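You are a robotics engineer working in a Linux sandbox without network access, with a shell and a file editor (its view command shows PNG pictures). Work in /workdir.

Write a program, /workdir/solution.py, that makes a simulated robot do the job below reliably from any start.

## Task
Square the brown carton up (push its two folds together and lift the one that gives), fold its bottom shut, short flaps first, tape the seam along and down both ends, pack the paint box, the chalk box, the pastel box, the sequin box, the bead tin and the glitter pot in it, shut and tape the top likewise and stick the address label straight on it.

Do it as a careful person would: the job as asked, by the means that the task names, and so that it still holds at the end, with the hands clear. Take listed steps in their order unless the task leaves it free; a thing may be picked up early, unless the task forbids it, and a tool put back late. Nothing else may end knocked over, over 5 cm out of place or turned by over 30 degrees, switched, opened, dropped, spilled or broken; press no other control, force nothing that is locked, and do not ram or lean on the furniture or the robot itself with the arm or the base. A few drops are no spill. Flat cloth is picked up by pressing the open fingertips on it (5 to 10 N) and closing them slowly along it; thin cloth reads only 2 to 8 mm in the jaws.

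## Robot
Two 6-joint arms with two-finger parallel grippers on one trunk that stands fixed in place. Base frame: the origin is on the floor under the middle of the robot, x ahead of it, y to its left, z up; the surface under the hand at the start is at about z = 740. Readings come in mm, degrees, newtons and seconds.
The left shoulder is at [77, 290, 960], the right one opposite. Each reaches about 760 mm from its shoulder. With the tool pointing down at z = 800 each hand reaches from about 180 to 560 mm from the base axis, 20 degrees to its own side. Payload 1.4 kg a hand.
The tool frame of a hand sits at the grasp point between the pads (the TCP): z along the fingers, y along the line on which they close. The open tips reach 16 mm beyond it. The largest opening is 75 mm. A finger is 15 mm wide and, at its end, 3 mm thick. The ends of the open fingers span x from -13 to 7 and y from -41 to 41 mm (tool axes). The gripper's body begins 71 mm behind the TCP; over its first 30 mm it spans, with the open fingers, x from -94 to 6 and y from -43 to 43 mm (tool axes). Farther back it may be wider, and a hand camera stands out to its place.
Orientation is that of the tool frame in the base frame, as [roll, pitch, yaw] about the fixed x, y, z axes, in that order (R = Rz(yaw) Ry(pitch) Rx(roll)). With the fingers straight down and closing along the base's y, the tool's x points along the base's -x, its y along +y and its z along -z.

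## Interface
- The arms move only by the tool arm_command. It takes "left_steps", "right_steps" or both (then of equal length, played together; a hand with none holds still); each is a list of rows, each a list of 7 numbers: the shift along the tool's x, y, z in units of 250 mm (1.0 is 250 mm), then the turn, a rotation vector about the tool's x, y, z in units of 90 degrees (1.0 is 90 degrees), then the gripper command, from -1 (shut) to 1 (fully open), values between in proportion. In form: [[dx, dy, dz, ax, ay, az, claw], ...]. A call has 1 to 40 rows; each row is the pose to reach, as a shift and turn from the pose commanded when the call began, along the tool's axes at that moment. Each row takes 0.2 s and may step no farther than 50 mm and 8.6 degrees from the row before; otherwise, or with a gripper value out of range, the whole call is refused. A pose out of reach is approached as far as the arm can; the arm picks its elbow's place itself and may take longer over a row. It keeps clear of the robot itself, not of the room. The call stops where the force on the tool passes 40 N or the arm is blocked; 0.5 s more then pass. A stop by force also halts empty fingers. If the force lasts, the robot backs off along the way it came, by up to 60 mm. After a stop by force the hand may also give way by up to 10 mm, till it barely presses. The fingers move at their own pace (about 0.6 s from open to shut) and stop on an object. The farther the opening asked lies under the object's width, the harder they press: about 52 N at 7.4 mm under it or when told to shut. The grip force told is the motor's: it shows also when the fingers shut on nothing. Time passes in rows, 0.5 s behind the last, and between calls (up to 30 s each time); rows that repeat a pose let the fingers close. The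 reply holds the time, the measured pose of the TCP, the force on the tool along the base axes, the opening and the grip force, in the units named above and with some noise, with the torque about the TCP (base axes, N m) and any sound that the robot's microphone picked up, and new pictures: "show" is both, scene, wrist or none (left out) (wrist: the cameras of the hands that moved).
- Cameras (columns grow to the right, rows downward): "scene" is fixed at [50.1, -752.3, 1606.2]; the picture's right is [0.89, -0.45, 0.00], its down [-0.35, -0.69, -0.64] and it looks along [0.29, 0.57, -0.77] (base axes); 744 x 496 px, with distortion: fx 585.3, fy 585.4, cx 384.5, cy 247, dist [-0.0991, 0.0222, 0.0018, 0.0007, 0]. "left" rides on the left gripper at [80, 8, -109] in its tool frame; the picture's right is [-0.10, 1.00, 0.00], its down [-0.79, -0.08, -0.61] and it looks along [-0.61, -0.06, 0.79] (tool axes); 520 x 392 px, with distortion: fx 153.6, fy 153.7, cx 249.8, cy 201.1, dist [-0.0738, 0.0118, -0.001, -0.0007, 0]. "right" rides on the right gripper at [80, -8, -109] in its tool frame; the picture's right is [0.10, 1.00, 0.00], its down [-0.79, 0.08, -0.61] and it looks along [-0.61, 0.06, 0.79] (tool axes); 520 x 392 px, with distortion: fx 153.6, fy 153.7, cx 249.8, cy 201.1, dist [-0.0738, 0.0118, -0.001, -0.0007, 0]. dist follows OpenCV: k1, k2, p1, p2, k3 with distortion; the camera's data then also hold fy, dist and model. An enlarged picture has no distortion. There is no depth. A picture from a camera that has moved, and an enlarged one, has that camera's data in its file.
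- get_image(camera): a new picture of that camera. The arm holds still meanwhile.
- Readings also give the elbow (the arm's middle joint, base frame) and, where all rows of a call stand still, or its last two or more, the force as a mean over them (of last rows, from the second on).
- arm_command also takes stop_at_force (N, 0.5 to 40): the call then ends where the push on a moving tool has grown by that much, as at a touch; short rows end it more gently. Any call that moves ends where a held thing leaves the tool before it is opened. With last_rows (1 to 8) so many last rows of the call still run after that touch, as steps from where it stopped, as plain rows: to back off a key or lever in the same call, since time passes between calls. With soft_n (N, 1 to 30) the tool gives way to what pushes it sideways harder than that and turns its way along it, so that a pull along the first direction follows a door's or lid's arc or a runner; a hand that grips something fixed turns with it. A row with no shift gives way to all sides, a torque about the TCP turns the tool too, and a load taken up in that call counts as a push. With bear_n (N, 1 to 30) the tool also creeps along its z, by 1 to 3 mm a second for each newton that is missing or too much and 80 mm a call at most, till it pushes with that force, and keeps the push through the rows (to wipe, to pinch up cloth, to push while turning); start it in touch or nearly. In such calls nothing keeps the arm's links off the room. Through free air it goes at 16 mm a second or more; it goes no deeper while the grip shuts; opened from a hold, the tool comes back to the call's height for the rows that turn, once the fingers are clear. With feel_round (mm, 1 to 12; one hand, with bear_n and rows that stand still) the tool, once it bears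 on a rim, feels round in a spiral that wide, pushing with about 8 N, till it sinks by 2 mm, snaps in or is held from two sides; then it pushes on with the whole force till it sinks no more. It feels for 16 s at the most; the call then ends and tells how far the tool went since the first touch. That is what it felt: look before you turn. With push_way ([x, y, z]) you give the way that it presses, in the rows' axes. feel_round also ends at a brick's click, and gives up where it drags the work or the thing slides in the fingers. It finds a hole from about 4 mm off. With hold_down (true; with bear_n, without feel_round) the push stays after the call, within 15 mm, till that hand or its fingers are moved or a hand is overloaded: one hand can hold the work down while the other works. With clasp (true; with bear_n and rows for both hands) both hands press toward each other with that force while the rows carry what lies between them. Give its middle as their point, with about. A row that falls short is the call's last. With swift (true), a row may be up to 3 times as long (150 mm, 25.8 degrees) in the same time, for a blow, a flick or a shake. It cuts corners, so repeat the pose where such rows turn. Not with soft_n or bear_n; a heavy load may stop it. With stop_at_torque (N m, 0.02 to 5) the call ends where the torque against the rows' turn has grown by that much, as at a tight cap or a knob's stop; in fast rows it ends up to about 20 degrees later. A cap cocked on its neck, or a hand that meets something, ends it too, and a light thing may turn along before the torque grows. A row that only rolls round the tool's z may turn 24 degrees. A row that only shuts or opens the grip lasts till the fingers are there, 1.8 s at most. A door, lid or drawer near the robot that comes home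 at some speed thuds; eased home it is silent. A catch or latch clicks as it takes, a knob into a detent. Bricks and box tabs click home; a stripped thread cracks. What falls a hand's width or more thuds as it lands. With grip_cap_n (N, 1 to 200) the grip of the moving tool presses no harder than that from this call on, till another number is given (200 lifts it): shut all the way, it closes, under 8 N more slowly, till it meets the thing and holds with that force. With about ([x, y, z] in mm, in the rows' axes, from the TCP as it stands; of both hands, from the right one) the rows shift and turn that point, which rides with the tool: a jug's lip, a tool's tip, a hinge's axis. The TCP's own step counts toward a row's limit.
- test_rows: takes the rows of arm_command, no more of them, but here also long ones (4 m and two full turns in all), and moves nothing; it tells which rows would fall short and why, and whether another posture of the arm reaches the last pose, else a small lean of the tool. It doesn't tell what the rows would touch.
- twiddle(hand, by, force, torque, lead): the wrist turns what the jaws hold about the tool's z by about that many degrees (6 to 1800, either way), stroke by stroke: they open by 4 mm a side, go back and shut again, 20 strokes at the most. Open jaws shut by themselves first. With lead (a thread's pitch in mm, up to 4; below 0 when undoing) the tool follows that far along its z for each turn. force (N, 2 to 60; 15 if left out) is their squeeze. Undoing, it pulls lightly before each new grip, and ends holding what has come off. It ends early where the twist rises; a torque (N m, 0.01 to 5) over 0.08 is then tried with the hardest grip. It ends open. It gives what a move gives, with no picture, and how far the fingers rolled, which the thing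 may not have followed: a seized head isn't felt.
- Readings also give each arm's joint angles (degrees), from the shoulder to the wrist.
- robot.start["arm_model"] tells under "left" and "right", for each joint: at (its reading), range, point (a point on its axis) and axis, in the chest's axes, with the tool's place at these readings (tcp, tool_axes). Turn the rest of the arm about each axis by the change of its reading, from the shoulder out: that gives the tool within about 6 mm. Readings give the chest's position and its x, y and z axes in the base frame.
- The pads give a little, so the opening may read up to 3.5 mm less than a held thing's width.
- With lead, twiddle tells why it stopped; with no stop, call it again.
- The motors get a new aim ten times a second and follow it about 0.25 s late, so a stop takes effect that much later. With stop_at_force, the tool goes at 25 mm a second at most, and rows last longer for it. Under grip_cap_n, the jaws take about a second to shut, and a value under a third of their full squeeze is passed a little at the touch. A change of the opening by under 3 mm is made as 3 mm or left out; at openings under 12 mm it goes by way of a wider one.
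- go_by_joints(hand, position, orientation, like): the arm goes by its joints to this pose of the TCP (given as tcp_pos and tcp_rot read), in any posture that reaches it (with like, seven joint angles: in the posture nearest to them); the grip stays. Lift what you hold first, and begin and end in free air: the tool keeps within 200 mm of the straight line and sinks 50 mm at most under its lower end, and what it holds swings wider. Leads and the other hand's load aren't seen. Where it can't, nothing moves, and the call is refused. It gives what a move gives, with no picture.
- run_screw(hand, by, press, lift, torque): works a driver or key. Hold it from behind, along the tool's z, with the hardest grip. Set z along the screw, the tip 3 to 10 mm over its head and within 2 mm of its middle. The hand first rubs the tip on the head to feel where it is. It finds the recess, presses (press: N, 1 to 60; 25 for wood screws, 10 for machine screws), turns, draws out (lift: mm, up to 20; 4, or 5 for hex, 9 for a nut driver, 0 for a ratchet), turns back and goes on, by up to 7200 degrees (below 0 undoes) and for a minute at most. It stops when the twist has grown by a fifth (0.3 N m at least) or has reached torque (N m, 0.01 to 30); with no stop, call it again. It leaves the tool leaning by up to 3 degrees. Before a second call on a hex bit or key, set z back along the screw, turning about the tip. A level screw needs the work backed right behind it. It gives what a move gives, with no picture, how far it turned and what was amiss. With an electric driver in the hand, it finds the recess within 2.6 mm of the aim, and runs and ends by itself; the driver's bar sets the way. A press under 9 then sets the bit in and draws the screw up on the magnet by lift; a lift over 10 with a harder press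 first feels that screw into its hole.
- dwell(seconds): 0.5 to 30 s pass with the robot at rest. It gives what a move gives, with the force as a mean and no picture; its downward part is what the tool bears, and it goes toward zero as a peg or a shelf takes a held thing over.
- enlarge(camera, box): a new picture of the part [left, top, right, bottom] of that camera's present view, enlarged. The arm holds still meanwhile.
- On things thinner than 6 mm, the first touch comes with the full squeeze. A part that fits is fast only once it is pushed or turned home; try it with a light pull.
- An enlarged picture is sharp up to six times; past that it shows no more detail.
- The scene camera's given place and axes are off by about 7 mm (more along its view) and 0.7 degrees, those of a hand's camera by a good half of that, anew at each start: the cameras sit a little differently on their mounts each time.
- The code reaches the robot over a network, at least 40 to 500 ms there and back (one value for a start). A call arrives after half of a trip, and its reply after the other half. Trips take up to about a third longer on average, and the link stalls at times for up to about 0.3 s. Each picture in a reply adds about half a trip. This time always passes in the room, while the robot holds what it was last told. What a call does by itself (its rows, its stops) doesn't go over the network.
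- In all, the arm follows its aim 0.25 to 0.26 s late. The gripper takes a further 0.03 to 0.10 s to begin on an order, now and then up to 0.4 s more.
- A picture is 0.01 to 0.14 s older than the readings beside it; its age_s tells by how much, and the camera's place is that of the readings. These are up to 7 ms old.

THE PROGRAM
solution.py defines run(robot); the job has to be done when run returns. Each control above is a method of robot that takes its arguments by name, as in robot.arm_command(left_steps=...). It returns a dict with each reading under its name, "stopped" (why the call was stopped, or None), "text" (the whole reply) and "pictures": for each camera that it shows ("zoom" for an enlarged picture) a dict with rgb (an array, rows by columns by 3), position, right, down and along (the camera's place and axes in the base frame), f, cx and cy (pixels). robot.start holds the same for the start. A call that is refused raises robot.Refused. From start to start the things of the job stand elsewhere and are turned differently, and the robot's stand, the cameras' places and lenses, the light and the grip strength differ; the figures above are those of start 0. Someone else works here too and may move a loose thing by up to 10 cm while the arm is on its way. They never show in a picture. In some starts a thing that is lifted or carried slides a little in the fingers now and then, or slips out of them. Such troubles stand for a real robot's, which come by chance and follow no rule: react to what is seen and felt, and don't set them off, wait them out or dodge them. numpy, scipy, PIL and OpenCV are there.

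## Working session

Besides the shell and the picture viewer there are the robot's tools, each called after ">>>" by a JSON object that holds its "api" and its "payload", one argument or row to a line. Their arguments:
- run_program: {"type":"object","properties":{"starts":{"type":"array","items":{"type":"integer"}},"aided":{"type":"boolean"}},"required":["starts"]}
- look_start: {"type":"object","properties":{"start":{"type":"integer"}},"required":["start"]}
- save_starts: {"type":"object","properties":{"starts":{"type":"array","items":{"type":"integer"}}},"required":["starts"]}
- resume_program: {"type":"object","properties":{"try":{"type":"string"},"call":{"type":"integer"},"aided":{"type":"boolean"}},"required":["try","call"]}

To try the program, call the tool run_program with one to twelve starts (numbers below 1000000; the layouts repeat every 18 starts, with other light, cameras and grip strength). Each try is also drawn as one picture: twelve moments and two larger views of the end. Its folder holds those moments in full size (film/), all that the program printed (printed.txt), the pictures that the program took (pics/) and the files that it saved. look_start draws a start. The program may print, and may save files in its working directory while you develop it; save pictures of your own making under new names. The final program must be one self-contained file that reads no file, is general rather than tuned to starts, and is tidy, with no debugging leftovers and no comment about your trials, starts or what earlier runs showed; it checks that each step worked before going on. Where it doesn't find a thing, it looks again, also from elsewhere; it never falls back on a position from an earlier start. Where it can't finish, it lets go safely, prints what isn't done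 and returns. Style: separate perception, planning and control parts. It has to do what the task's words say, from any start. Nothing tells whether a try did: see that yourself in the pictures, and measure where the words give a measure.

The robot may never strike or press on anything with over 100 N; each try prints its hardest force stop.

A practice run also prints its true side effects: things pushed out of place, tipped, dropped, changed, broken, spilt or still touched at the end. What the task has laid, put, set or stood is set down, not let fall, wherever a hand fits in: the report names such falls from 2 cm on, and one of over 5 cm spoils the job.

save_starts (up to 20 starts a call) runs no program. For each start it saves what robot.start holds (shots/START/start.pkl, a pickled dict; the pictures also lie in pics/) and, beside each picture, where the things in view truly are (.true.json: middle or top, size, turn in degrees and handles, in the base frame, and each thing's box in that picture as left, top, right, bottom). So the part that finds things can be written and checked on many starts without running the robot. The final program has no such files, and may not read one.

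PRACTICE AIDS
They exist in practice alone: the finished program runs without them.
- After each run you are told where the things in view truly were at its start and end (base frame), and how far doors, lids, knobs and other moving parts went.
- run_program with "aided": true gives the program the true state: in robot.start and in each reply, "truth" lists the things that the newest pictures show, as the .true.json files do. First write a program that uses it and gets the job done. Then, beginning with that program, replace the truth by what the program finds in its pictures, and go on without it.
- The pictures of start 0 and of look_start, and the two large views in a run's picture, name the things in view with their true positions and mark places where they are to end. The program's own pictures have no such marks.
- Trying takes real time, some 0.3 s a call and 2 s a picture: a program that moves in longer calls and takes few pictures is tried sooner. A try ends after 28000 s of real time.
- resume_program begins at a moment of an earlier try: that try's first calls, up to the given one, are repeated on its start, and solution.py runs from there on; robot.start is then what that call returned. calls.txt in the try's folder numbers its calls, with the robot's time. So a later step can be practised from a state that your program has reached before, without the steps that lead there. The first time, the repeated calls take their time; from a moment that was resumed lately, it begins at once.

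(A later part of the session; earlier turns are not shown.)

```bash
cd /workdir && cat m/e_plan2.py
```

```text
def blend(knots, marks, places):
    """Knots (stack, knot, value), given at `marks`, interpolated at `places`."""
    return np.einsum('kw,nkc->nwc', [np.interp(places, marks, one) for one in np.eye(len(marks))], knots)


def grid(xs, ys, zs):
    return np.array(list(itertools.product(xs, ys, zs)), float)


def clearance(points, boxes):
    """The least distance from the points of each shape in a stack to any of the boxes."""
    return np.min([box.distance(points).min(-1) for box in boxes], 0)


# ------------------------------------------------------------------------------------------- squaring the carton up
FLAT, AJAR = 6.0, 38.0  # the shears under which the tube counts as flat, and under which it has to be lifted by its fold
STOP_UNTIL = 104.0  # the shear up to which the left fold is held


def swing_room(frames):
    """How far a tube at these frames stays from the robot's trunk while it is squared up."""
    corners = grid((-ON_FLAPS, ON_FLAPS), (-LENGTH / 2 - WIDTH + 10, LENGTH / 2 + WIDTH * 0.72), (0,))
    return apply_each(frames, corners)[..., 0].min(-1) - TRUNK_BOXES[0].corners()[..., 0].max()


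def plan_tube_place(planner, tube):
    """The nearest place where the tube has room to be squared up, and to which it can be slid past the other things."""
    boxes = planner.boxes(['gun', 'carton'])
    here, face = flat_place(tube.frame), grid(np.linspace(-ON_FLAPS, ON_FLAPS, 10), np.linspace(-LENGTH / 2 - WIDTH, LENGTH / 2, 14), (5,))

    def merit(p):
        halfway, there = (clearance(apply_each(lying(here + share * (p - here)), face), boxes) for share in (0.5, 1))
        return (2 * np.minimum(swing_room(lying(p)), 30) + 2 * np.minimum(halfway, 20) + 2 * np.minimum(there, 20) + 0.5 * np.minimum(there, 50)
                - 0.2 * norm((p - here) * (1, 1, 4)))

    return lying(search(merit, here + (50, 0, 0), vec(30, 30, 8))[0])


def plan_stop(planner, tube, upright):
    """The left tips over the table next to the left fold, on it, and out of the leaning tube's way.

    The flat tube gives only if `upright` tips meet it between its two layers, so their foremost corner is to be at that height.
    """
    points = vec(0, LENGTH / 2 + 4, 0) + vec(0, (25, 0, 40), (70, 0, 50))

    def cost(poses):
        corners = rotate(inv(tube.frame) @ poses[:, :1], TIP_CORNERS)
        foremost = np.exp(-corners[..., 1])
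        return 3 * np.abs((foremost * corners[..., 2]).sum(-1) / foremost.sum(-1) - corners[..., 2].min(-1) - 2.6) * upright

    def build(p):
        return tube.frame @ tip_at(points, leaning(p[:, None]))

    gauge = planner.gauge('left', 0, touching=True, other=None)
    return planner.solve(gauge, build, (8, -32 if upright else -48, 0), (14, 6 if upright else 4, 18), 'hold the left fold', cost)[1]


def plan_lift(planner, tube, force):
    """The right tips over the table, on it, at the right fold, and then lifting that along its arc: poses, and forces from the fold on.

    The push grows to `force` with the fold just off the table. From there on it presses along the wall and keeps the tube down.
    """
    flat = tube.shear < FLAT
    shears = np.minimum((2 if flat else tube.shear) + vec(0, 7, 7, 7, 7, 13, 22, 32, 44, 58, 72, 86, 100), 102)
    folds = vec(0, -LENGTH / 2 - WIDTH * cos(shears), WIDTH * sin(shears) - (0 if flat else 6))
    points = np.vstack([vec(0, folds[0, 1] + vec(-30, -14), (folds[0, 2] + 55, 0)), folds])
    along = np.minimum(vec(9, 9, 18, force - 4, force, 19, 12, 9, 8, 8, 8, 8, 8), force if flat else 8)
    opening = np.interp(shears, (9, 25, 90), (1, 2.5, 3.5))
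    forces = along[:, None] * vec(0, cos(shears), -sin(shears)) + opening[:, None] * vec(0, sin(shears), cos(shears))
    gauge = planner.gauge('right', 0, touching=True, without=['carton'], other=None)
    poses = planner.solve(gauge, lambda p: tube.frame @ tip_at(points, leaning(p[:, None])), (5, 15, 0), (14, 2, 8), 'lift the right fold')[1]
    return poses, rotate(tube.frame, forces)


def plan_shear(planner, tube, shears, opening):
    """The right tips coming up to the right wall and pushing it through these angles: poses and forces.

    Past square, open fingers lie astride the wall's upper crease and press the tube onto the table, so that it cannot slide.
    """
    shears = np.r_[shears[0], shears[0], shears]
    pitch = np.maximum(shears / 2, 25)
    below = np.clip(opening / 2 / sin(shears / 2), 18, 48)
    points = apply(Tube(tube.frame, shears).short_wall(-1), vec(0, below - WIDTH, -3))
    points += rotate(tube.frame, vec(0, sin(pitch), cos(pitch)) * opening / 2)
    points[:2] += rotate(tube.frame, ((0, -60, 50), (0, -35, 0)))
    down_the_wall = np.interp(shears, (96, STOP_UNTIL, 137), (0, 12, 6))[:, None] * vec(0, cos(shears), -sin(shears))
    forces = rotate(tube.frame, (opening > 0) * (down_the_wall + np.interp(shears, (60, 100), (0, 4))[:, None] * vec(0, sin(shears), cos(shears))))

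    def build(p):
        return tip_at(points, tube.frame[:3, :3] @ leaning(vec(8, 90 - pitch, 0) + blend(p.reshape(-1, 2, 3), (40, 140), shears)))

    gauge = planner.gauge('right', opening, touching=True, without=['carton'], other=None)
    return planner.solve(gauge, build, np.zeros(6), (14, 6, 12, 12, 2, 6), 'push the right wall')[1], forces


# ------------------------------------------------------------------------------------- carrying between both hands
def plan_clasp(planner, hand, frames, rolls, half, spin, carton_at):
    """One hand's poses for carrying the carton between the fingertips, with a way in before and a way out behind.

    `frames` are level, midway between the tips and with y through them; the tips turn about that line by `rolls`.
    They keep their grip only while the fingers are nearly level.
    """
    s, ends = SIDE[hand], np.r_[0, 0, np.arange(len(frames)), -1, -1]
    frames, rolls = frames[ends], np.asarray(rolls, float)[ends]
    away = np.zeros((len(ends), 3))
    away[[0, 1, -2, -1]] = ((0, 50 * s, 60), (0, 25 * s, 0), (0, 25 * s, 0), (0, 50 * s, 60))
    places = np.clip(np.arange(len(ends)) - 2, 0, len(ends) - 5) / (len(ends) - 5)

    def build(p):
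        ahead = sin(blend(p[:, 1:, None], np.linspace(0, 1, 4), places)[..., 0])
        fingers = unit(vec(ahead, -s * np.sqrt(1 - ahead ** 2), -0.235))
        swing = np.cross(-s * EY, fingers)
        swing = from_rotvec((unit(swing) * np.degrees(np.arcsin(norm(swing)))[..., None]).reshape(-1, 3)).reshape(*ahead.shape, 3, 3)
        return frames @ tip_at(s * half * EY + away, swing @ aim(-s * EY, rotate(rot(EY, p[:, :1] + rolls), -EX)))

    gauge = planner.gauge(hand, 0, touching=True, without=['carton'], boxes=carton_at(frames, rolls), other=None)
    return planner.solve(gauge, build, (spin, 12, 12, 12, 12), (25, 13, 13, 13, 13), 'clasp the carton')[1]


# --------------------------------------------------------------------------------------------------- the flaps
def crease_torque(angles):
    """N mm that it takes to fold a flap on."""
    return np.interp(angles, (0, 15, 90, 150), (0, 240, 360, 370))


def plan_fold(planner, hand, carton, k, angles):
    """A hand coming up to flap k and folding it through these angles, and the forces for that."""
    angles = np.r_[angles[0], angles[0], angles]
    radii, side = np.interp(angles, (0, 90, 140), (68, 61, 58)), carton.side(k)
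    flaps = carton.flap(k, angles)
    points = apply(flaps, vec(0, 4, radii))
    points[:2] += rotate(side, ((0, 35, 60), (0, 16, 4)))
    inward = heading(-side[:3, 1])
    nominal = vec(0.5 * inward - 35 * SIDE[hand], np.interp(angles, (0, 90, 150), (22, 48, 72)), 0)
    middle = -(WIDTH if k % 2 else LENGTH) / 2
    others_half = Box.spanning(side, (-130, middle - 80, 0), (130, middle + 9, 220))
    others = [carton.flap_box(j) for j in range(4) if j % 2 != k % 2] + [others_half]

    def build(p):
        return tip_at(points, tool_axes(nominal + blend(p.reshape(-1, 3, 3), (0, 75, 150), angles)))

    gauge = planner.gauge(hand, 0, touching=True, without=['carton'], boxes=carton.wall_boxes() + others + [carton.flap_box(k, angles)], other=None)
    poses = planner.solve(gauge, build, np.zeros(9), (16, 9, 25) * 3, 'fold a flap')[1]
    return poses, -flaps[:, :3, 1] * (crease_torque(angles) / radii)[:, None]


def plan_pinch(planner, hand, moving, k, along, other=None):
    """How a hand pinches the upright long flap k of a moving carton, near this place along the seam.

    Gives the merit of that, and the poses: above the flap, on it along the way, and above it.
    """
    above, options = vec(60, *np.zeros(len(moving.frame) - 2), 60), []
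    gauge = planner.gauge(hand, 40, touching=True, without=['carton'], boxes=moving.boxes(), other=other)
    for way in (0, 180):
        def build(p, way=way):
            return raised(moving.flap(k) @ pose(vec(np.clip(p[:, :1], -100, 100), 0, FLAP - 10), leaning(vec(p[:, 1:], 0, way))), above)

        best, margin = planner.choose(gauge, build, (along * (2 - k), 0), (40, 20))
        options.append((min(margin, 12) - 0.05 * norm(best - (along * (2 - k), 0)), build(best[None])[0]))
    return max(options, key=lambda option: option[0])


def plan_turn(planner, carton, goal):
    """A hand that takes the carton to this frame by a long flap, and its poses."""
    moving = carton._replace(frame=between(carton.frame, goal, np.r_[0, np.linspace(0, 1, 7), 1]))
    options = [(*plan_pinch(planner, hand, moving, k, 0), hand) for hand, k in itertools.product(HANDS, (1, 3))]
    merit, poses, hand = max(options, key=lambda option: option[0])
    if merit < -5:
        raise Trouble('neither arm has room to turn the carton')
    return hand, poses


def plan_unskew(planner, carton, overshoot):
    """Both hands' poses as each holds a long flap and they shear the carton past square and back to it."""
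    skews = carton.skew * vec(1, 1, 0.5, 0, 0, 0, 0) - np.sign(carton.skew) * overshoot * vec(0, 0, 0, 0, 1, 0, 0)
    moving, options = carton._replace(frame=np.tile(carton.frame, (len(skews), 1, 1)), skew=skews), []
    for k in (1, 3):
        merit, left = plan_pinch(planner, 'left', moving, k, 70)
        second_merit, right = plan_pinch(planner, 'right', moving, 4 - k, -70, left)
        options.append((min(merit, second_merit), {'left': left, 'right': right}))
    merit, plans = max(options, key=lambda option: option[0])
    if merit < -8:
        raise Trouble('the arms have no room to square the standing carton')
    return plans


def plan_seam_hold(planner, carton, first):
    """The left hand's open fingers over both long flaps, then pressing them from the angle `first` to flat; with openings and forces."""
    angles = np.r_[first, np.linspace(first, 90, 6)]
    radius = max(70.0, (WIDTH / 2 + 3 - FULL_OPENING / 2) / sin(first))
    radii = np.interp(angles, (first, 90), (radius, 70))
    points = apply(inv(carton.frame) @ carton.flap(3, angles), vec(0, 4, radii))
    openings = np.minimum(2 * points[:, 0], FULL_OPENING)
    points = vec(0, 10, points[:, 2] + 45 * (np.arange(7) == 0))

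    def build(p):
        return carton.frame @ tip_at(points, tool_axes(vec(p[:, :1], blend(p[:, 1:, None], (45, 90), angles)[..., 0], 0)))

    gauge = planner.gauge('left', FULL_OPENING, touching=True, without=['carton'], boxes=carton.wall_boxes(), other=None)
    poses = planner.solve(gauge, build, (-88, 50, 60), (3, 6, 6), 'hold the seam')[1]
    return poses, openings, 2 * crease_torque(angles) * 1.1 / radii * sin(angles)


def plan_press(planner, hand, frame, points, angles, other=None, without=()):
    """Closed fingertips that reach these points of a frame, and the places above them, in one posture near `angles`."""
    points = np.asarray(points, float)
    places = np.concatenate([points + 35 * EZ, points])
    gauge = planner.gauge(hand, 0, touching=True, without=without, other=other)
    poses = planner.solve(gauge, lambda p: frame @ tip_at(places, tool_axes(p[:, None])), angles, (20, 6, 30), 'press on the carton', least=-12)[1]
    return poses[len(points):]


def plan_drag(planner, frame, goal, points):
    """Both hands' poses with their tips on these two points of a thing, on its way from one frame to the other."""
    frames = between(frame, goal, np.linspace(0, 1, 7))
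    left = plan_press(planner, 'left', pose(), apply(frames, points[0]), (-60, 55, 0), None, ['carton'])
    return {'left': left, 'right': plan_press(planner, 'right', pose(), apply(frames, points[1]), (45, 55, 0), left, ['carton'])}


# ------------------------------------------------------------------------------------------------------ the tape gun
TAPING_GRIP, TURNING_GRIP = vec(-192, -2, 3, 180), vec(-190, -2, 10, 0)
UPRIGHT, LEANING = 88.0, 40.0  # the handle's slope at the first and at the last end of the seam
DOWN_THE_ENDS = 48.0


def gun_load(grip):
    local = inv(gun_grip(grip))
    return Load(np.column_stack([apply_each(local, GUN_BALLS[:, :3]), GUN_BALLS[:, 3]]), apply(local, GUN_CENTRE), GUN_WEIGHT, 22.0)


def taping_pose(carton, y, z, slope):
    """The gun's frame with its roller across the seam at y, z from the middle of the carton's top."""
    x = -vec(0, cos(slope), sin(slope))
    return carton.frame @ pose(vec(0, y, carton.top + np.asarray(z, float)), aim(np.broadcast_to(-EX, x.shape), x))


def slope_at(y):
    return np.interp(y, (-76, 95), (UPRIGHT, LEANING))


def taping_yaw(carton, station):
    """How the carton has to stand for the gun to pass between the left arm and the robot's trunk."""
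    return 47.0 if carton.middle == ON_FLAPS else float(np.interp(station[0], (390, 425), (32, 39)))


def plan_gun_grasp(planner, gun, grip):
    """The easiest grip near this one for the lying gun, and the margin that it leaves."""
    def build(p):
        return raised(gun @ gun_grip(grip + p * (0, 0, 1, 0))[:, None], vec(70, 0))

    best, margin = planner.choose(planner.gauge('right', 50, touching=True, without=['gun'], other=None), build, (0,), (1.5,), rounds=2)
    return grip + best * vec(0, 0, 1, 0), margin


def plan_gun_place(planner, gun, keep_clear):
    """A place near this one where the lying gun can be taken with either grip."""
    gauge = planner.gauge('right', 50, touching=True, without=['gun', 'carton'], other=None)
    boxes = keep_clear + planner.boxes(['gun', 'carton'])
    handle, balls = pose((TAPING_GRIP[0], 32.5, 0)), GUN_BALLS[:, :3]
    rightmost = apply_each(gun, balls)[:, 1].min()

    def frames(p):
        return lying(p, GUN_LYING) @ inv(handle)

    def build(p):
        return raised(frames(p)[:, None] @ gun_grip([TAPING_GRIP, TURNING_GRIP] * 2), vec(0, 0, 70, 70))

    def cost(poses):
        points = apply_each(poses[:, 0] @ inv(gun_grip(TAPING_GRIP)), balls)
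        free = np.min([(box.distance(points) - GUN_BALLS[:, 3]).min(-1) for box in boxes], 0)
        return np.maximum(25 - free, 0) + 0.5 * np.maximum(rightmost - 70 - points[..., 1].min(-1), 0)

    here = flat_place(gun @ handle)
    return frames(planner.solve(gauge, build, here + (0, 0, 25), (40, 40, 30), 'turn the tape gun', cost, 0)[0])


# ---------------------------------------------------------------------------------------------------- the goods
# The goods go in two piles, to either side of the seam and clear of the short flaps' swing.
PILES = {1: ('paint box', 'sequin box', 'bead tin'), -1: ('chalk box', 'pastel box', 'glitter pot')}
Pick = namedtuple('Pick', 'here there grip width margin')  # the tool at both ends and in the good's frame; the width it holds


def packed_pose(carton, good, tilt=0.0):
    """Where a good belongs in the carton; tilted inward about its lower edge, it leaves the hand room at the wall."""
    side, names = next((side, names) for side, names in PILES.items() if good.name in names)
    below = names[:names.index(good.name)]
    height = 2 * CARD + sum(other.size[2] for other in GOODS if other.name in below)
    edge = pose(side * good.size[1] / 2 * EY)
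    return carton.frame @ level_pose(side * (37 - len(below)), 0, height, 90) @ turned(edge, EX, -side * tilt) @ inv(edge)


def good_load(good, pick):
    length, width, height = good.size
    centres = vec(np.linspace(-1, 1, 3) * (length - width + 20) / 2, 0, height / 2)
    return Load(np.column_stack([apply_each(inv(pick.grip), centres), np.full(3, width / 2 + 2)]), np.zeros(3), 0.6, pick.width)


def plan_pick(planner, good, frame, destination, freely=False):
    """How the left hand takes a good to its destination. With `freely` it may lean far, and the good may land turned.

    A box may be taken either way round and a round good from any side; the fingers lean only along the faces that they hold.
    """
    length, width, height = good.size
    options = []
    for here, there in itertools.product(range(0, 360, 90 if good.round or (freely and length < 65) else 180), (0, 180)):
        across = length if here % 180 else width
        slide = 0 if good.round or here % 180 else (length - 45) / 3

        def grips(p, here=here, slide=slide):
            turn = level_pose(0, 0, 0, here + good.round * p[..., 2])
            return turn, pose(vec(np.clip(p[..., 0], -slide, slide), 0, FINGERTIP[2] + 0.3 * height), leaning(vec(p[..., 1], 0, 0)))

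        def build(p, there=there, grips=grips):
            turn, grip = grips(p)
            ends = np.stack([frame @ turn @ grip, turned(destination, EZ, there + p[:, 3]) @ grip], 1)
            return raised(ends[:, [0, 0, 1, 1]], vec(0, 70, 0, 60 if freely else 35))

        gauge = planner.gauge('left', across + 14, touching=True, without=[good.name, 'packed'], other=None)
        best, margin = planner.choose(gauge, build, np.zeros(4), (8, 30, 30, 50) if freely else (8, 6, 30, 2), rounds=5)
        options.append(Pick(*build(best[None])[0, [0, 2]], np.matmul(*grips(best)), across, margin))
    return max(options, key=lambda pick: min(pick.margin, 6) - 5 * norm(pick.here[:2, 2]))


def plan_way_in(planner, pick, carton):
    """Poses from over the upright flaps down to just over the good's place; high up, the hand has to lean outward."""
    heights = np.linspace(TABLE + carton.middle + ON_FLAPS + 22 - (pick.there @ inv(pick.grip))[2, 3], 30, 7)
    outward = unit(place_of(pick.there)[:2] - shoulder('left')[:2])

    def build(p):
        knots = np.concatenate([np.zeros((len(p), 1, 4)), p.reshape(-1, 2, 4)], 1)
        k = blend(knots, heights[[-1, 3, 0]], heights)
        return pose(place_of(pick.there) + vec(k[..., 0], k[..., 1], heights), rot(EY, -k[..., 2]) @ rot(EX, k[..., 3]) @ pick.there[:3, :3])

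    centre = np.r_[0, 0, 6 * outward, 0, 0, 18 * outward]
    return planner.solve(planner.gauge('left', pick.width + 7, other=None), build, centre, (10, 10, 6, 6, 20, 20, 12, 12), 'reach into the carton', least=-10)[1]


# ---------------------------------------------------------------------------------------------------- the label
LABEL_FROM_SEAM, LABELLING_YAW, LABEL_PINCH = 41.0, -25.0, -53.0
LAYING = vec((-43, -43, -46, -51), (95, 45, 30, 15), (5, 5, 10, 24))  # the tool's x, z and pitch as the label comes down


def label_tool(label, x, z, pitch, roll):
    """The right tool lying on its side, in line with the label."""
    return label @ pose(vec(x, 0, z), tool_axes(vec(0, pitch, roll)))


def label_load(roll):
    centres = vec((-20, 15, 15, 45, 45), (0, 20, -20, 20, -20), (0, -10, -10, -28, -28))
    return Load(np.column_stack([apply_each(inv(label_tool(pose(), LABEL_PINCH, 0, 0, roll)), centres), np.full(5, 22)]), np.zeros(3), 0.01, 0.0)


def labelling_place(station, label):
    """Where the carton leaves the right hand room at the feeder."""
    return level_pose(station[0], max(station[1], label[1, 3] + 300, -60), TABLE, LABELLING_YAW)


def label_place(carton):
    """Where the label belongs: along the seam, on the far flap."""
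    return carton.frame @ level_pose(LABEL_FROM_SEAM, 0, carton.top, 90)


def plan_label_pinch(planner, label, place):
    """The right hand's roll, and its poses: before the label's free end, at it, and with the label lifted off."""
    options = []
    for roll in (90, -90):
        def build(p, roll=roll):
            pitch = np.clip(p, 3, 35)
            back = vec(50, 0, 0)
            return label_tool(label, LABEL_PINCH - back * cos(pitch), back * sin(pitch) + vec(0, 0, 70), pitch, roll)

        gauge = planner.gauge('right', 30, touching=True, without=['feeder'], other=None)
        best, margin = planner.choose(gauge, build, (8,), (12,), rounds=3)
        room = inverse('right', label_tool(place, *LAYING.T, roll))[1].min() - planner.ROOM
        options.append((min(margin, room, 6) - 0.1 * best[0], roll, build(best[None])[0]))
    merit, roll, poses = max(options, key=lambda option: option[0])
    if merit < -9:
        raise Trouble('the right arm has no room to take the label')
    return roll, poses


# ------------------------------------------------------------------------------------------------- places to work at
def plan_station(planner, sheet):
    """Where the carton is to stand while it is worked on."""
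    places = vec(min(sheet[0, 3] - 148, 425), np.arange(-120, -39, 10), TABLE + 10)
    goods = [box for good in GOODS for box in planner.obstacles[good.name]]
    free = np.minimum(clearance(places[:, None], goods), 185) + 0.5 * np.minimum(clearance(places[:, None], planner.obstacles['gun']), 300)
    return places[np.argmax(free - 0.1 * np.abs(places[:, 1] + 100)), :2]


def packing_place(station, sheet):
    """The station, or a place nearer to the robot, where the left hand reaches upright into the carton."""
    x, y, _ = shoulder('left')
    return vec(np.clip(x + np.sqrt(485 ** 2 - (y - station[1]) ** 2), sheet[0, 3] - 330, station[0]), station[1])


def plan_aside(planner, carton, point):
    """A free place near the standing carton that is farther from this point."""
    frames = shifted(carton.frame, grid(range(-30, 61, 15), range(-75, 1, 15), (0,)))
    shell = grid((-WIDTH / 2, 0, WIDTH / 2), np.linspace(-LENGTH / 2, LENGTH / 2, 5), (10, 100, 190))
    free = clearance(apply_each(frames, shell), planner.boxes(['carton', 'packed']) + TRUNK_BOXES)
    return frames[np.argmax(5 * np.minimum(free, 25) + norm(place_of(frames) - point))]


def plan_staging(planner, good):
    """A free place near the left arm for a good that lies too far away to be taken upright."""
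    places = np.array([(x, y, TABLE + 10) for x in range(330, 520, 20) for y in range(130, 400, 20)], float)
    free = clearance(places[:, None], planner.boxes([good.name]))
    place = places[np.argmax(np.minimum(free, 110) - 0.1 * norm(places[:, :2] - (430, 270)))]
    return level_pose(*place[:2], TABLE, 0)
```

```bash
cd /workdir && cat m/c_things.py m/g_job.py
```

```text
# ========================================================================================= the things of the job
TABLE = 740.0
LENGTH, WIDTH, WALL, FLAP, CARD = 240.0, 170.0, 101.0, 85.0, 3.5  # the carton, between its creases
SHEET_WIDTH, SHEET_HEIGHT, SHEET_LEAN, SHEET_FOOT = 420.0, 297.0, 30.0, TABLE + 1


def sheet_plane(x, y, yaw, lean=SHEET_LEAN, z=SHEET_FOOT):
    """The instruction sheet's frame: from the middle of its foot, x to the right, y up the sheet, z out of it."""
    return pose(vec(x, y, z), rot(EZ, yaw) @ rot(EY, lean) @ aim(-EX, -EY))


def sheet_corners(plane):
    return apply_each(plane, vec((-0.5, 0.5, 0.5, -0.5), (0, 0, 1, 1), 0) * (SHEET_WIDTH, SHEET_HEIGHT, 0))


def sheet_boxes(plane):
    """The sheet with its prop, and the room's wall behind it."""
    wall = place_of(plane)[0] + 190
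    return [Box.spanning(plane, (-SHEET_WIDTH / 2, 0, -120), (SHEET_WIDTH / 2, SHEET_HEIGHT, 2)),
            Box.spanning(pose(), (wall, -1500, 0), (wall + 500, 1500, 2000))]


# ---------------------------------------------------------------------------------------------------- the carton
LONG_HINGE, SHORT_HINGE = 51.5, 47.5  # from the walls' middle to the creases of the long and the short flaps
ON_FLAPS, ON_BOTTOM = LONG_HINGE + FLAP, LONG_HINGE + CARD / 2  # height of the walls' middle over the table


class Tube(namedtuple('Tube', 'frame shear')):
    """The carton lying on a long wall, flat (shear 0) to square (90). The frame is under that wall's middle, x along the tube."""

    def short_wall(self, side):
        """From its lower fold the wall runs along -y."""
        return self.frame @ pose(vec(0, side * LENGTH / 2, CARD / 2 + CARD * cos(self.shear) * (side > 0)), rot(EX, -self.shear))

    def boxes(self):
        long, short = vec(LONG_HINGE + FLAP, LENGTH / 2, CARD / 2), vec(SHORT_HINGE + FLAP, WIDTH / 2, CARD / 2)
        left, right = (self.short_wall(side) @ pose(-WIDTH / 2 * EY) for side in (1, -1))
        roof = pose(apply(left, -WIDTH / 2 * EY), self.frame[..., :3, :3]) @ pose(-LENGTH / 2 * EY)
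        return [Box(raised(self.frame, CARD / 2), long), Box(roof, long), Box(left, short), Box(right, short)]


class Carton(namedtuple('Carton', 'frame middle flaps skew', defaults=[0.0])):
    """The carton standing. The frame is on the table, y along the seam; `middle` is the height of the walls' middle.

    Sides are numbered 0 to 3: +y (short), -x (long), -y (short), +x (long). `flaps` are the upper flaps' angles, 0 upright.
    `skew` is how far the short walls are turned from square.
    """

    @property
    def top(self):
        return self.middle + LONG_HINGE + CARD / 2

    def side(self, k):
        """The frame at the middle of a side's upper crease: y outward, z up."""
        if k % 2:
            return self.frame @ level_pose((k - 2) * WIDTH / 2 * cos(self.skew), (k - 2) * WIDTH / 2 * sin(self.skew), self.middle + LONG_HINGE, 90 * k)
        return self.frame @ level_pose(0, (1 - k) * LENGTH / 2, self.middle + SHORT_HINGE, 90 * k + self.skew)

    def flap(self, k, angle=None):
        """The frame at a flap's crease: y out of its outer face, z toward its edge."""
        return turned(self.side(k), EX, self.flaps[..., k] if angle is None else angle)

    def flap_box(self, k, angle=None):
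        half = (LENGTH if k % 2 else WIDTH - 8) / 2 - 1
        return Box.spanning(self.flap(k, angle), (-half, -CARD / 2, 0), (half, CARD / 2, FLAP))

    def wall_boxes(self):
        halves = [(LENGTH if k % 2 else WIDTH) / 2 + CARD / 2 for k in range(4)]
        walls = [Box.spanning(self.side(k), (-h, -CARD / 2, -self.middle - (LONG_HINGE if k % 2 else SHORT_HINGE)), (h, CARD / 2, 0))
                 for k, h in enumerate(halves)]
        return walls + [Box.spanning(self.frame, (-WIDTH / 2, -LENGTH / 2, 0), (WIDTH / 2, LENGTH / 2, 2 * CARD))] * (self.middle < ON_FLAPS)

    def boxes(self):
        return self.wall_boxes() + [self.flap_box(k) for k in range(4)]

    def facing(self, yaw):
        """The same carton, described by whichever of its two frames is nearer to this yaw."""
        if abs(wrap(yaw_of(self.frame) - yaw)) <= 90:
            return self
        return self._replace(frame=turned(self.frame, EZ, 180), flaps=np.roll(self.flaps, 2))


# ------------------------------------------------------------------------------- the goods, the gun and the label
def drum(frame, radius, low, high):
    """Corners of a cylinder about a frame's z."""
    angles = np.arange(0, 360, 15)[:, None]
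    return apply_each(frame, vec(radius * cos(angles), radius * sin(angles), vec(low, high)).reshape(-1, 3))


class Good(namedtuple('Good', 'name size round tint')):
    """One of the things to be packed. Its frame is under its middle, x along its length."""

    def box(self, frame):
        return Box(raised(frame, self.size[2] / 2), vec(*self.size) / 2)

    def solid(self, frame):
        return drum(frame, self.size[1] / 2, 0, self.size[2]) if self.round else self.box(frame).corners()


GOODS = [Good('paint box', (90, 45, 28), False, (-0.6, -0.45)), Good('chalk box', (85, 52, 22), False, (-0.5, 0.46)),
         Good('pastel box', (75, 48, 20), False, (0.56, -0.75)), Good('sequin box', (60, 45, 24), False, (0.36, 0.56)),
         Good('bead tin', (52, 52, 24), True, (0.16, -1.1)), Good('glitter pot', (42, 42, 32), True, (0.48, 0.24))]

# The gun's frame is at the roller's middle: x from the handle to the roller, y toward the roll, z along the roller.
GUN_LYING, ROLLER, TAPE_WIDTH = 29.0, 12.0, 50.0  # the frame's height when it lies; the roller's radius
ROLL, ROLL_RADIUS, HUB, HUB_RADIUS = pose((-107, 60, 0)), 53.5, pose((-107, 60, 26)), 35.0
HANDLE = ((-294, 22, -15), (-169, 43, 15))
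GUN_CENTRE, GUN_WEIGHT = vec(-110, 42, -4), 3.7
GUN_BALLS = np.array([(0, 0, z, 13) for z in (-17, 0, 17)] + [(-30, 20, z, 17) for z in (-15, 12)]
                     + [(-107 + 30 * cos(a), 60 + 30 * sin(a), 0, 32) for a in range(0, 360, 45)]
                     + [(x, 32.5, 0, 18) for x in range(-280, -170, 25)], float)


def gun_grip(p):
    """The tool in the gun's frame, from its place along and across the handle, its lean to the roller and its turn."""
    p = np.asarray(p, float)
    return pose(vec(p[..., 0], 32.5, p[..., 1]), leaning(vec(p[..., 2], 0, p[..., 3])))


def gun_boxes(frame):
    return [Box.spanning(frame, *span) for span in (HANDLE, ((-160, 22, -29), (-53, 95, 27)), ((-143, 5, -29), (-70, 112, 27)),
                                                    ((-60, -12, -29), (12, 40, 27)))]


# The label's frame is at its middle, x along its length and away from the end that stands out over the feeder.
LABEL_LENGTH, LABEL_WIDTH, FEEDER_HEIGHT = 114.0, 76.0, 75.0


def label_corners(frame):
    return apply_each(frame, vec((-1, 1, 1, -1), (-1, -1, 1, 1), 0) * (LABEL_LENGTH / 2, LABEL_WIDTH / 2, 0))


def label_thirds(frame, droops):
    """The corners of a label that is held by its first third, while the others droop by these angles."""
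    third, hinge = LABEL_LENGTH / 3, frame @ pose(-LABEL_LENGTH / 2 * EX)
    hinges = itertools.accumulate(np.moveaxis(droops, -1, 0), lambda last, droop: turned(last @ pose(third * EX), EY, droop), initial=hinge)
    return [apply_each(hinge, vec((0, 1, 1, 0), (-1, -1, 1, 1), 0) * (third, LABEL_WIDTH / 2, 0)) for hinge in hinges]


def feeder_box(label):
    return Box.spanning(label, (-27, -60, -FEEDER_HEIGHT), (91, 60, -1))


# ======================================================================================================= the job
def block(low, high):
    return Box.spanning(pose(), low, high)


def spread_out(points, factor):
    return points.mean(0) + (points - points.mean(0)) * factor


def outline(boxes):
    return np.concatenate(corners_of(boxes))


class Hands:
    """Free-air moves and looks: planning and control put together."""

    def __init__(self, robot):
        self.rig = Rig(robot)
        self.arms = self.rig.arms
        self.planner = Planner(self.arms)
        self.obstacles = self.planner.obstacles

    def move(self, paths, **options):
        stopped = self.rig.move(paths, **options)
        if stopped:
            raise Trouble(f'a move was stopped: {stopped}')

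    def go(self, hand, poses, opening=None, **gauge_options):
        """Takes the hand through free air to a pose, or to the first of several. An idle arm that is in their way is parked."""
        arm, second, poses = self.arms[hand], self.arms[OTHER[hand]], np.reshape(poses, (-1, 4, 4))
        if arm.adrift:
            self.rig.anchor(hand)
        goal, widest = poses[0], max(arm.opening, opening or 0)
        gauge = self.planner.gauge(hand, widest, **gauge_options)
        way = None if second.idle and gauge.from_other(inverse(hand, poses)[0]).min() < 0 else self.planner.route(hand, goal, gauge)
        if way is None and second.idle:
            self.park(second.hand)
            way = self.planner.route(hand, goal, self.planner.gauge(hand, widest, **gauge_options))
        if way is None:
            raise Trouble(f'no free way for the {hand} arm')
        self.move({hand: way}, hold=1, opening=opening)
        self.rig.anchor(hand)

    def park(self, hand):
        way = self.planner.route(hand, tip_at(vec(290, 390 * SIDE[hand], 1060), tool_axes((15 * SIDE[hand], 70, 0))))
        if way is not None:
            self.move({hand: way})

    def check_grip(self, hand, width):
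        if abs(self.arms[hand].opening - width + 1) > 4.5:
            raise Trouble(f'the {hand} hand does not hold what it should')

    def lift(self, hand, load, height):
        """Lifts what the fingers have gripped."""
        arm = self.arms[hand]
        arm.load, arm.taken_at = load, arm.goal
        self.move({hand: raised(arm.goal, vec(15, height))}, step=9, hold=1)

    def set_down(self, hand, tool, opening):
        """Lowers what the hand holds till the tool is at this pose, and opens the fingers."""
        self.move({hand: raised(tool, 12)}, step=10)
        self.arms[hand].load = NO_LOAD
        self.move({hand: raised(tool, -2)}, step=4, hold=2)
        self.rig.grip(hand, opening)

    def let_go(self):
        """Takes both hands off whatever they touch; what they still carry goes back to where it was taken."""
        for hand, arm in self.arms.items():
            if arm.opening < arm.load.width - 8:
                arm.load = NO_LOAD
            if arm.load.weight or arm.opening < arm.asked_opening + 1.5:
                self.rig.move({hand: self.planner.way_out(hand)}, step=12, hold=1)
            else:
                self.rig.move({hand: arm.tool}, hold=1)
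                self.rig.grip(hand, max(arm.opening + 14, 30))
                self.rig.move({hand: arm.tool @ pose(-45 * EZ)}, step=12)
                self.rig.move({hand: self.planner.way_out(hand)}, step=12, hold=1)
        for hand, arm in self.arms.items():
            if arm.load.weight:
                self.go(hand, raised(arm.taken_at, vec(70, 0)))
                self.set_down(hand, arm.taken_at, arm.opening + 20)
                self.move({hand: raised(arm.taken_at, 70)}, step=12)
            self.rig.grip(hand, 0)

    def view(self, hand, points, sight, **search_options):
        self.go(hand, self.planner.viewpoint(hand, points, sight, **search_options))
        return self.rig.look(hand, points)

    def view_from_above(self, hand, points, distance, attempt=0):
        """Each further attempt looks from another side."""
        facing = heading(points.mean(0) - vec(100, 330 * SIDE[hand], 0))
        turn, pitch, farther = ((0, 58, 1), (-30, 72, 1.15), (30, 48, 1.15), (0, 82, 1.3))[attempt % 4]
        return self.view(hand, points, (facing + turn * SIDE[hand], pitch, distance * farther, 0))

    def follow(self, targets, tolerance, **options):
        """Moves the hands through their targets (see Tracker.path), letting them catch up at each; tells how many they reached."""
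        trackers, rows = [Tracker(self.arms[hand], gain=0.7) for hand in targets], list(zip(*targets.values()))
        for reached, row in enumerate(rows):
            for _ in range(5):
                self.move({t.arm.hand: t.path(*target) for t, target in zip(trackers, row)}, **options)
                error = max([tracker.learn() for tracker in trackers])
                if error < 5:
                    break
            if error > tolerance:
                return reached
        return len(rows)


class Bench(Hands):
    """Keeps track of where the things are. Each see_ method looks, again and from elsewhere if need be."""
    ATTEMPTS = 4

    def __init__(self, robot):
        super().__init__(robot)
        self.sheet = self.tube = self.carton = self.gun = self.label = None
        self.goods = {}

    def look_for_sheet(self, hand, guess):
        """A view of the whole sheet from this hand, and the sheet's frame in it. `guess` is a frame, or None."""
        region = np.vstack([grid((520, 700), (-420, -100, 300), (TABLE,)), grid((660, 840), (-420, -100, 300), (1000,))])
        for pitch in (30, 36, 24, 45, 30):
            points = region if guess is None else spread_out(sheet_corners(guess), 1.3)
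            sight = (0.6 * heading(points.mean(0) - shoulder(hand)), pitch, 560 if guess is None else 480, 0)
            view = self.view(hand, points, sight, spread=(12, 6, 40, 15))
            plane, share = find_sheet(view)
            if share > 0.88 and guess is not None:
                return view, plane
            guess = plane if share > 0.65 else None
        raise Trouble('the instruction sheet was not found')

    def calibrate(self):
        """Measures the arms' errors by looking at the instruction sheet from many postures."""
        self.obstacles['unknown'] = [block((140, -900, TABLE), (1200, 900, 850))]
        self.obstacles['sheet'] = [block((490, -900, TABLE), (1200, 900, 1030))]
        sightings, target, plane = [], None, None
        for hand in ('right', 'left'):
            self.park(OTHER[hand])
            self.rig.grip(hand, 0)
            view, plane = self.look_for_sheet(hand, plane)
            self.obstacles['sheet'] = sheet_boxes(shifted(plane, -50 * EX))
            target = target or SheetPrint(view, plane)
            facing, own = heading(place_of(plane) - shoulder(hand)), [target.sighting(view, plane)]
            for turn, pitch, distance, roll in ((-25, 25, 330, 75), (20, 55, 330, 80), (0, 60, 300, 0), (-20, 55, 330, -80),
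                                                (25, 20, 330, -70), (0, 12, 330, 20)):
                view = self.view(hand, sheet_corners(plane), (facing + turn, pitch, distance, roll), spread=(12, 8, 40, 20))
                own.append(target.sighting(view, plane))
            own = [sighting for sighting in own if sighting]
            if len(own) < 4:
                raise Trouble(f'the {hand} camera saw too little of the instruction sheet')
            self.rig.lenses[hand].white = paper_white(own)
            sightings += own
        calibration, self.sheet, error = calibrate(sightings, plane)
        if error > 1.0:
            raise Trouble('the pictures of the instruction sheet do not agree')
        self.rig.recalibrate(calibration)
        self.obstacles['sheet'] = sheet_boxes(self.sheet)

    def hiders(self, *names):
        return corners_of([box for name in names for box in self.obstacles.get(name, [])])

    def see(self, what, hands, points, distance, find, least=0.55):
        """`find` gets views of these points; gives what it finds once the pictures agree with that."""
        for attempt in range(self.ATTEMPTS):
            area = spread_out(points, 1 + 0.4 * attempt)
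            found = find([self.view_from_above(hand, area, distance, attempt) for hand in hands])
            if found.agreement >= least and found.shown >= 0.6:
                return found.value
        raise Trouble(f'{what} was not found')

    def see_tube(self):
        points = grid((150, 600), (-400, 260), (TABLE,)) if self.tube is None else spread_out(outline(self.tube.boxes()), 1.25)
        self.set_tube(self.see('the carton', HANDS, points, 430, lambda views: find_tube(views, self.tube, self.hiders('gun'))))

    def set_tube(self, tube):
        self.tube, self.obstacles['carton'] = tube, tube.boxes()

    def see_carton(self, hands=HANDS, low=None):
        """The hand named by `low` adds a low view along the seam. Only in that do the long flaps stand out, so a change of theirs calls for it."""
        points = spread_out(outline(self.carton._replace(flaps=np.minimum(self.carton.flaps, 40)).boxes()), 1.3)
        views = [self.view(low, points, (yaw_of(self.carton.frame) - 90 * SIDE[low], 22, 360, 0))] if low else []
        found = self.see('the carton', hands, points, 420, lambda more: find_carton(views + more, self.carton, self.hiders('gun')))
        if low or np.abs(found.flaps - self.carton.flaps)[[1, 3]].max() < 20:
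            return self.set_carton(found)
        self.set_carton(self.carton._replace(frame=found.frame))
        self.see_carton(hands, 'left')

    def set_carton(self, carton):
        self.carton, self.obstacles['carton'] = carton, carton.boxes()

    def see_gun(self):
        if self.gun is None:
            self.set_gun(self.see('the tape gun', ['right'], grid((200, 650), (-600, -230), (TABLE,)), 430, find_gun, 0.3))
        points = spread_out(outline(gun_boxes(self.gun)), 1.3)
        self.set_gun(self.see('the tape gun', ['right'], points, 320, lambda views: find_gun(views, self.gun, self.hiders('carton'))))

    def set_gun(self, gun):
        self.gun, self.obstacles['gun'] = gun, gun_boxes(gun)

    def see_label(self):
        hiders = [sheet_corners(self.sheet)]
        if self.label is None:
            points = grid((530, 820), (-600, -220), (TABLE + 40,))
            self.label = self.see('the label', ['right'], points, 400, lambda views: find_label(views, None, hiders))
        points = spread_out(feeder_box(self.label).corners(), 1.8)
        self.label = self.see('the label', ['right'], points, 270, lambda views: find_label(views, self.label, hiders))
        self.obstacles['feeder'] = [feeder_box(self.label)]

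    def search_goods(self, goods):
        """Finds these goods roughly, anywhere on the table's left."""
        views, area = [], grid((190, 470, 750), (80, 300, 540), (TABLE,))
        for attempt in range(self.ATTEMPTS):
            views.append(self.view_from_above('left', area, 440, attempt))
            found = {good: find_good(views, good, hiders=self.hiders('carton') + [sheet_corners(self.sheet)]) for good in goods if attempt}
            for good in [good for good in found if found[good].agreement >= 0.25 and found[good].shown > 0.6]:
                self.set_good(good, found[good].value)
                goods = [other for other in goods if other != good]
            if not goods:
                return
        raise Trouble(f'the {goods[0].name} was not found')

    def see_good(self, good):
        for attempt in range(self.ATTEMPTS):
            guess = self.goods[good]
            view = self.view_from_above('left', drum(guess, 110, 0, 30), 260, attempt)
            found = find_good([view], good, guess, 110, self.hiders('carton'))
            if found.agreement >= 0.33 and found.shown > 0.85:
                return self.set_good(good, found.value)
            self.search_goods([good])
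        raise Trouble(f'the {good.name} was not seen well')

    def set_good(self, good, frame):
        self.goods[good], self.obstacles[good.name] = frame, [good.box(frame)]

    def survey(self):
        self.see_tube()
        self.see_gun()
        self.see_label()
        self.search_goods(GOODS)
        self.obstacles['unknown'] = [block((0, 560, TABLE), (1200, 1200, 800)), block((0, -1200, TABLE), (1200, -640, 800))]
```

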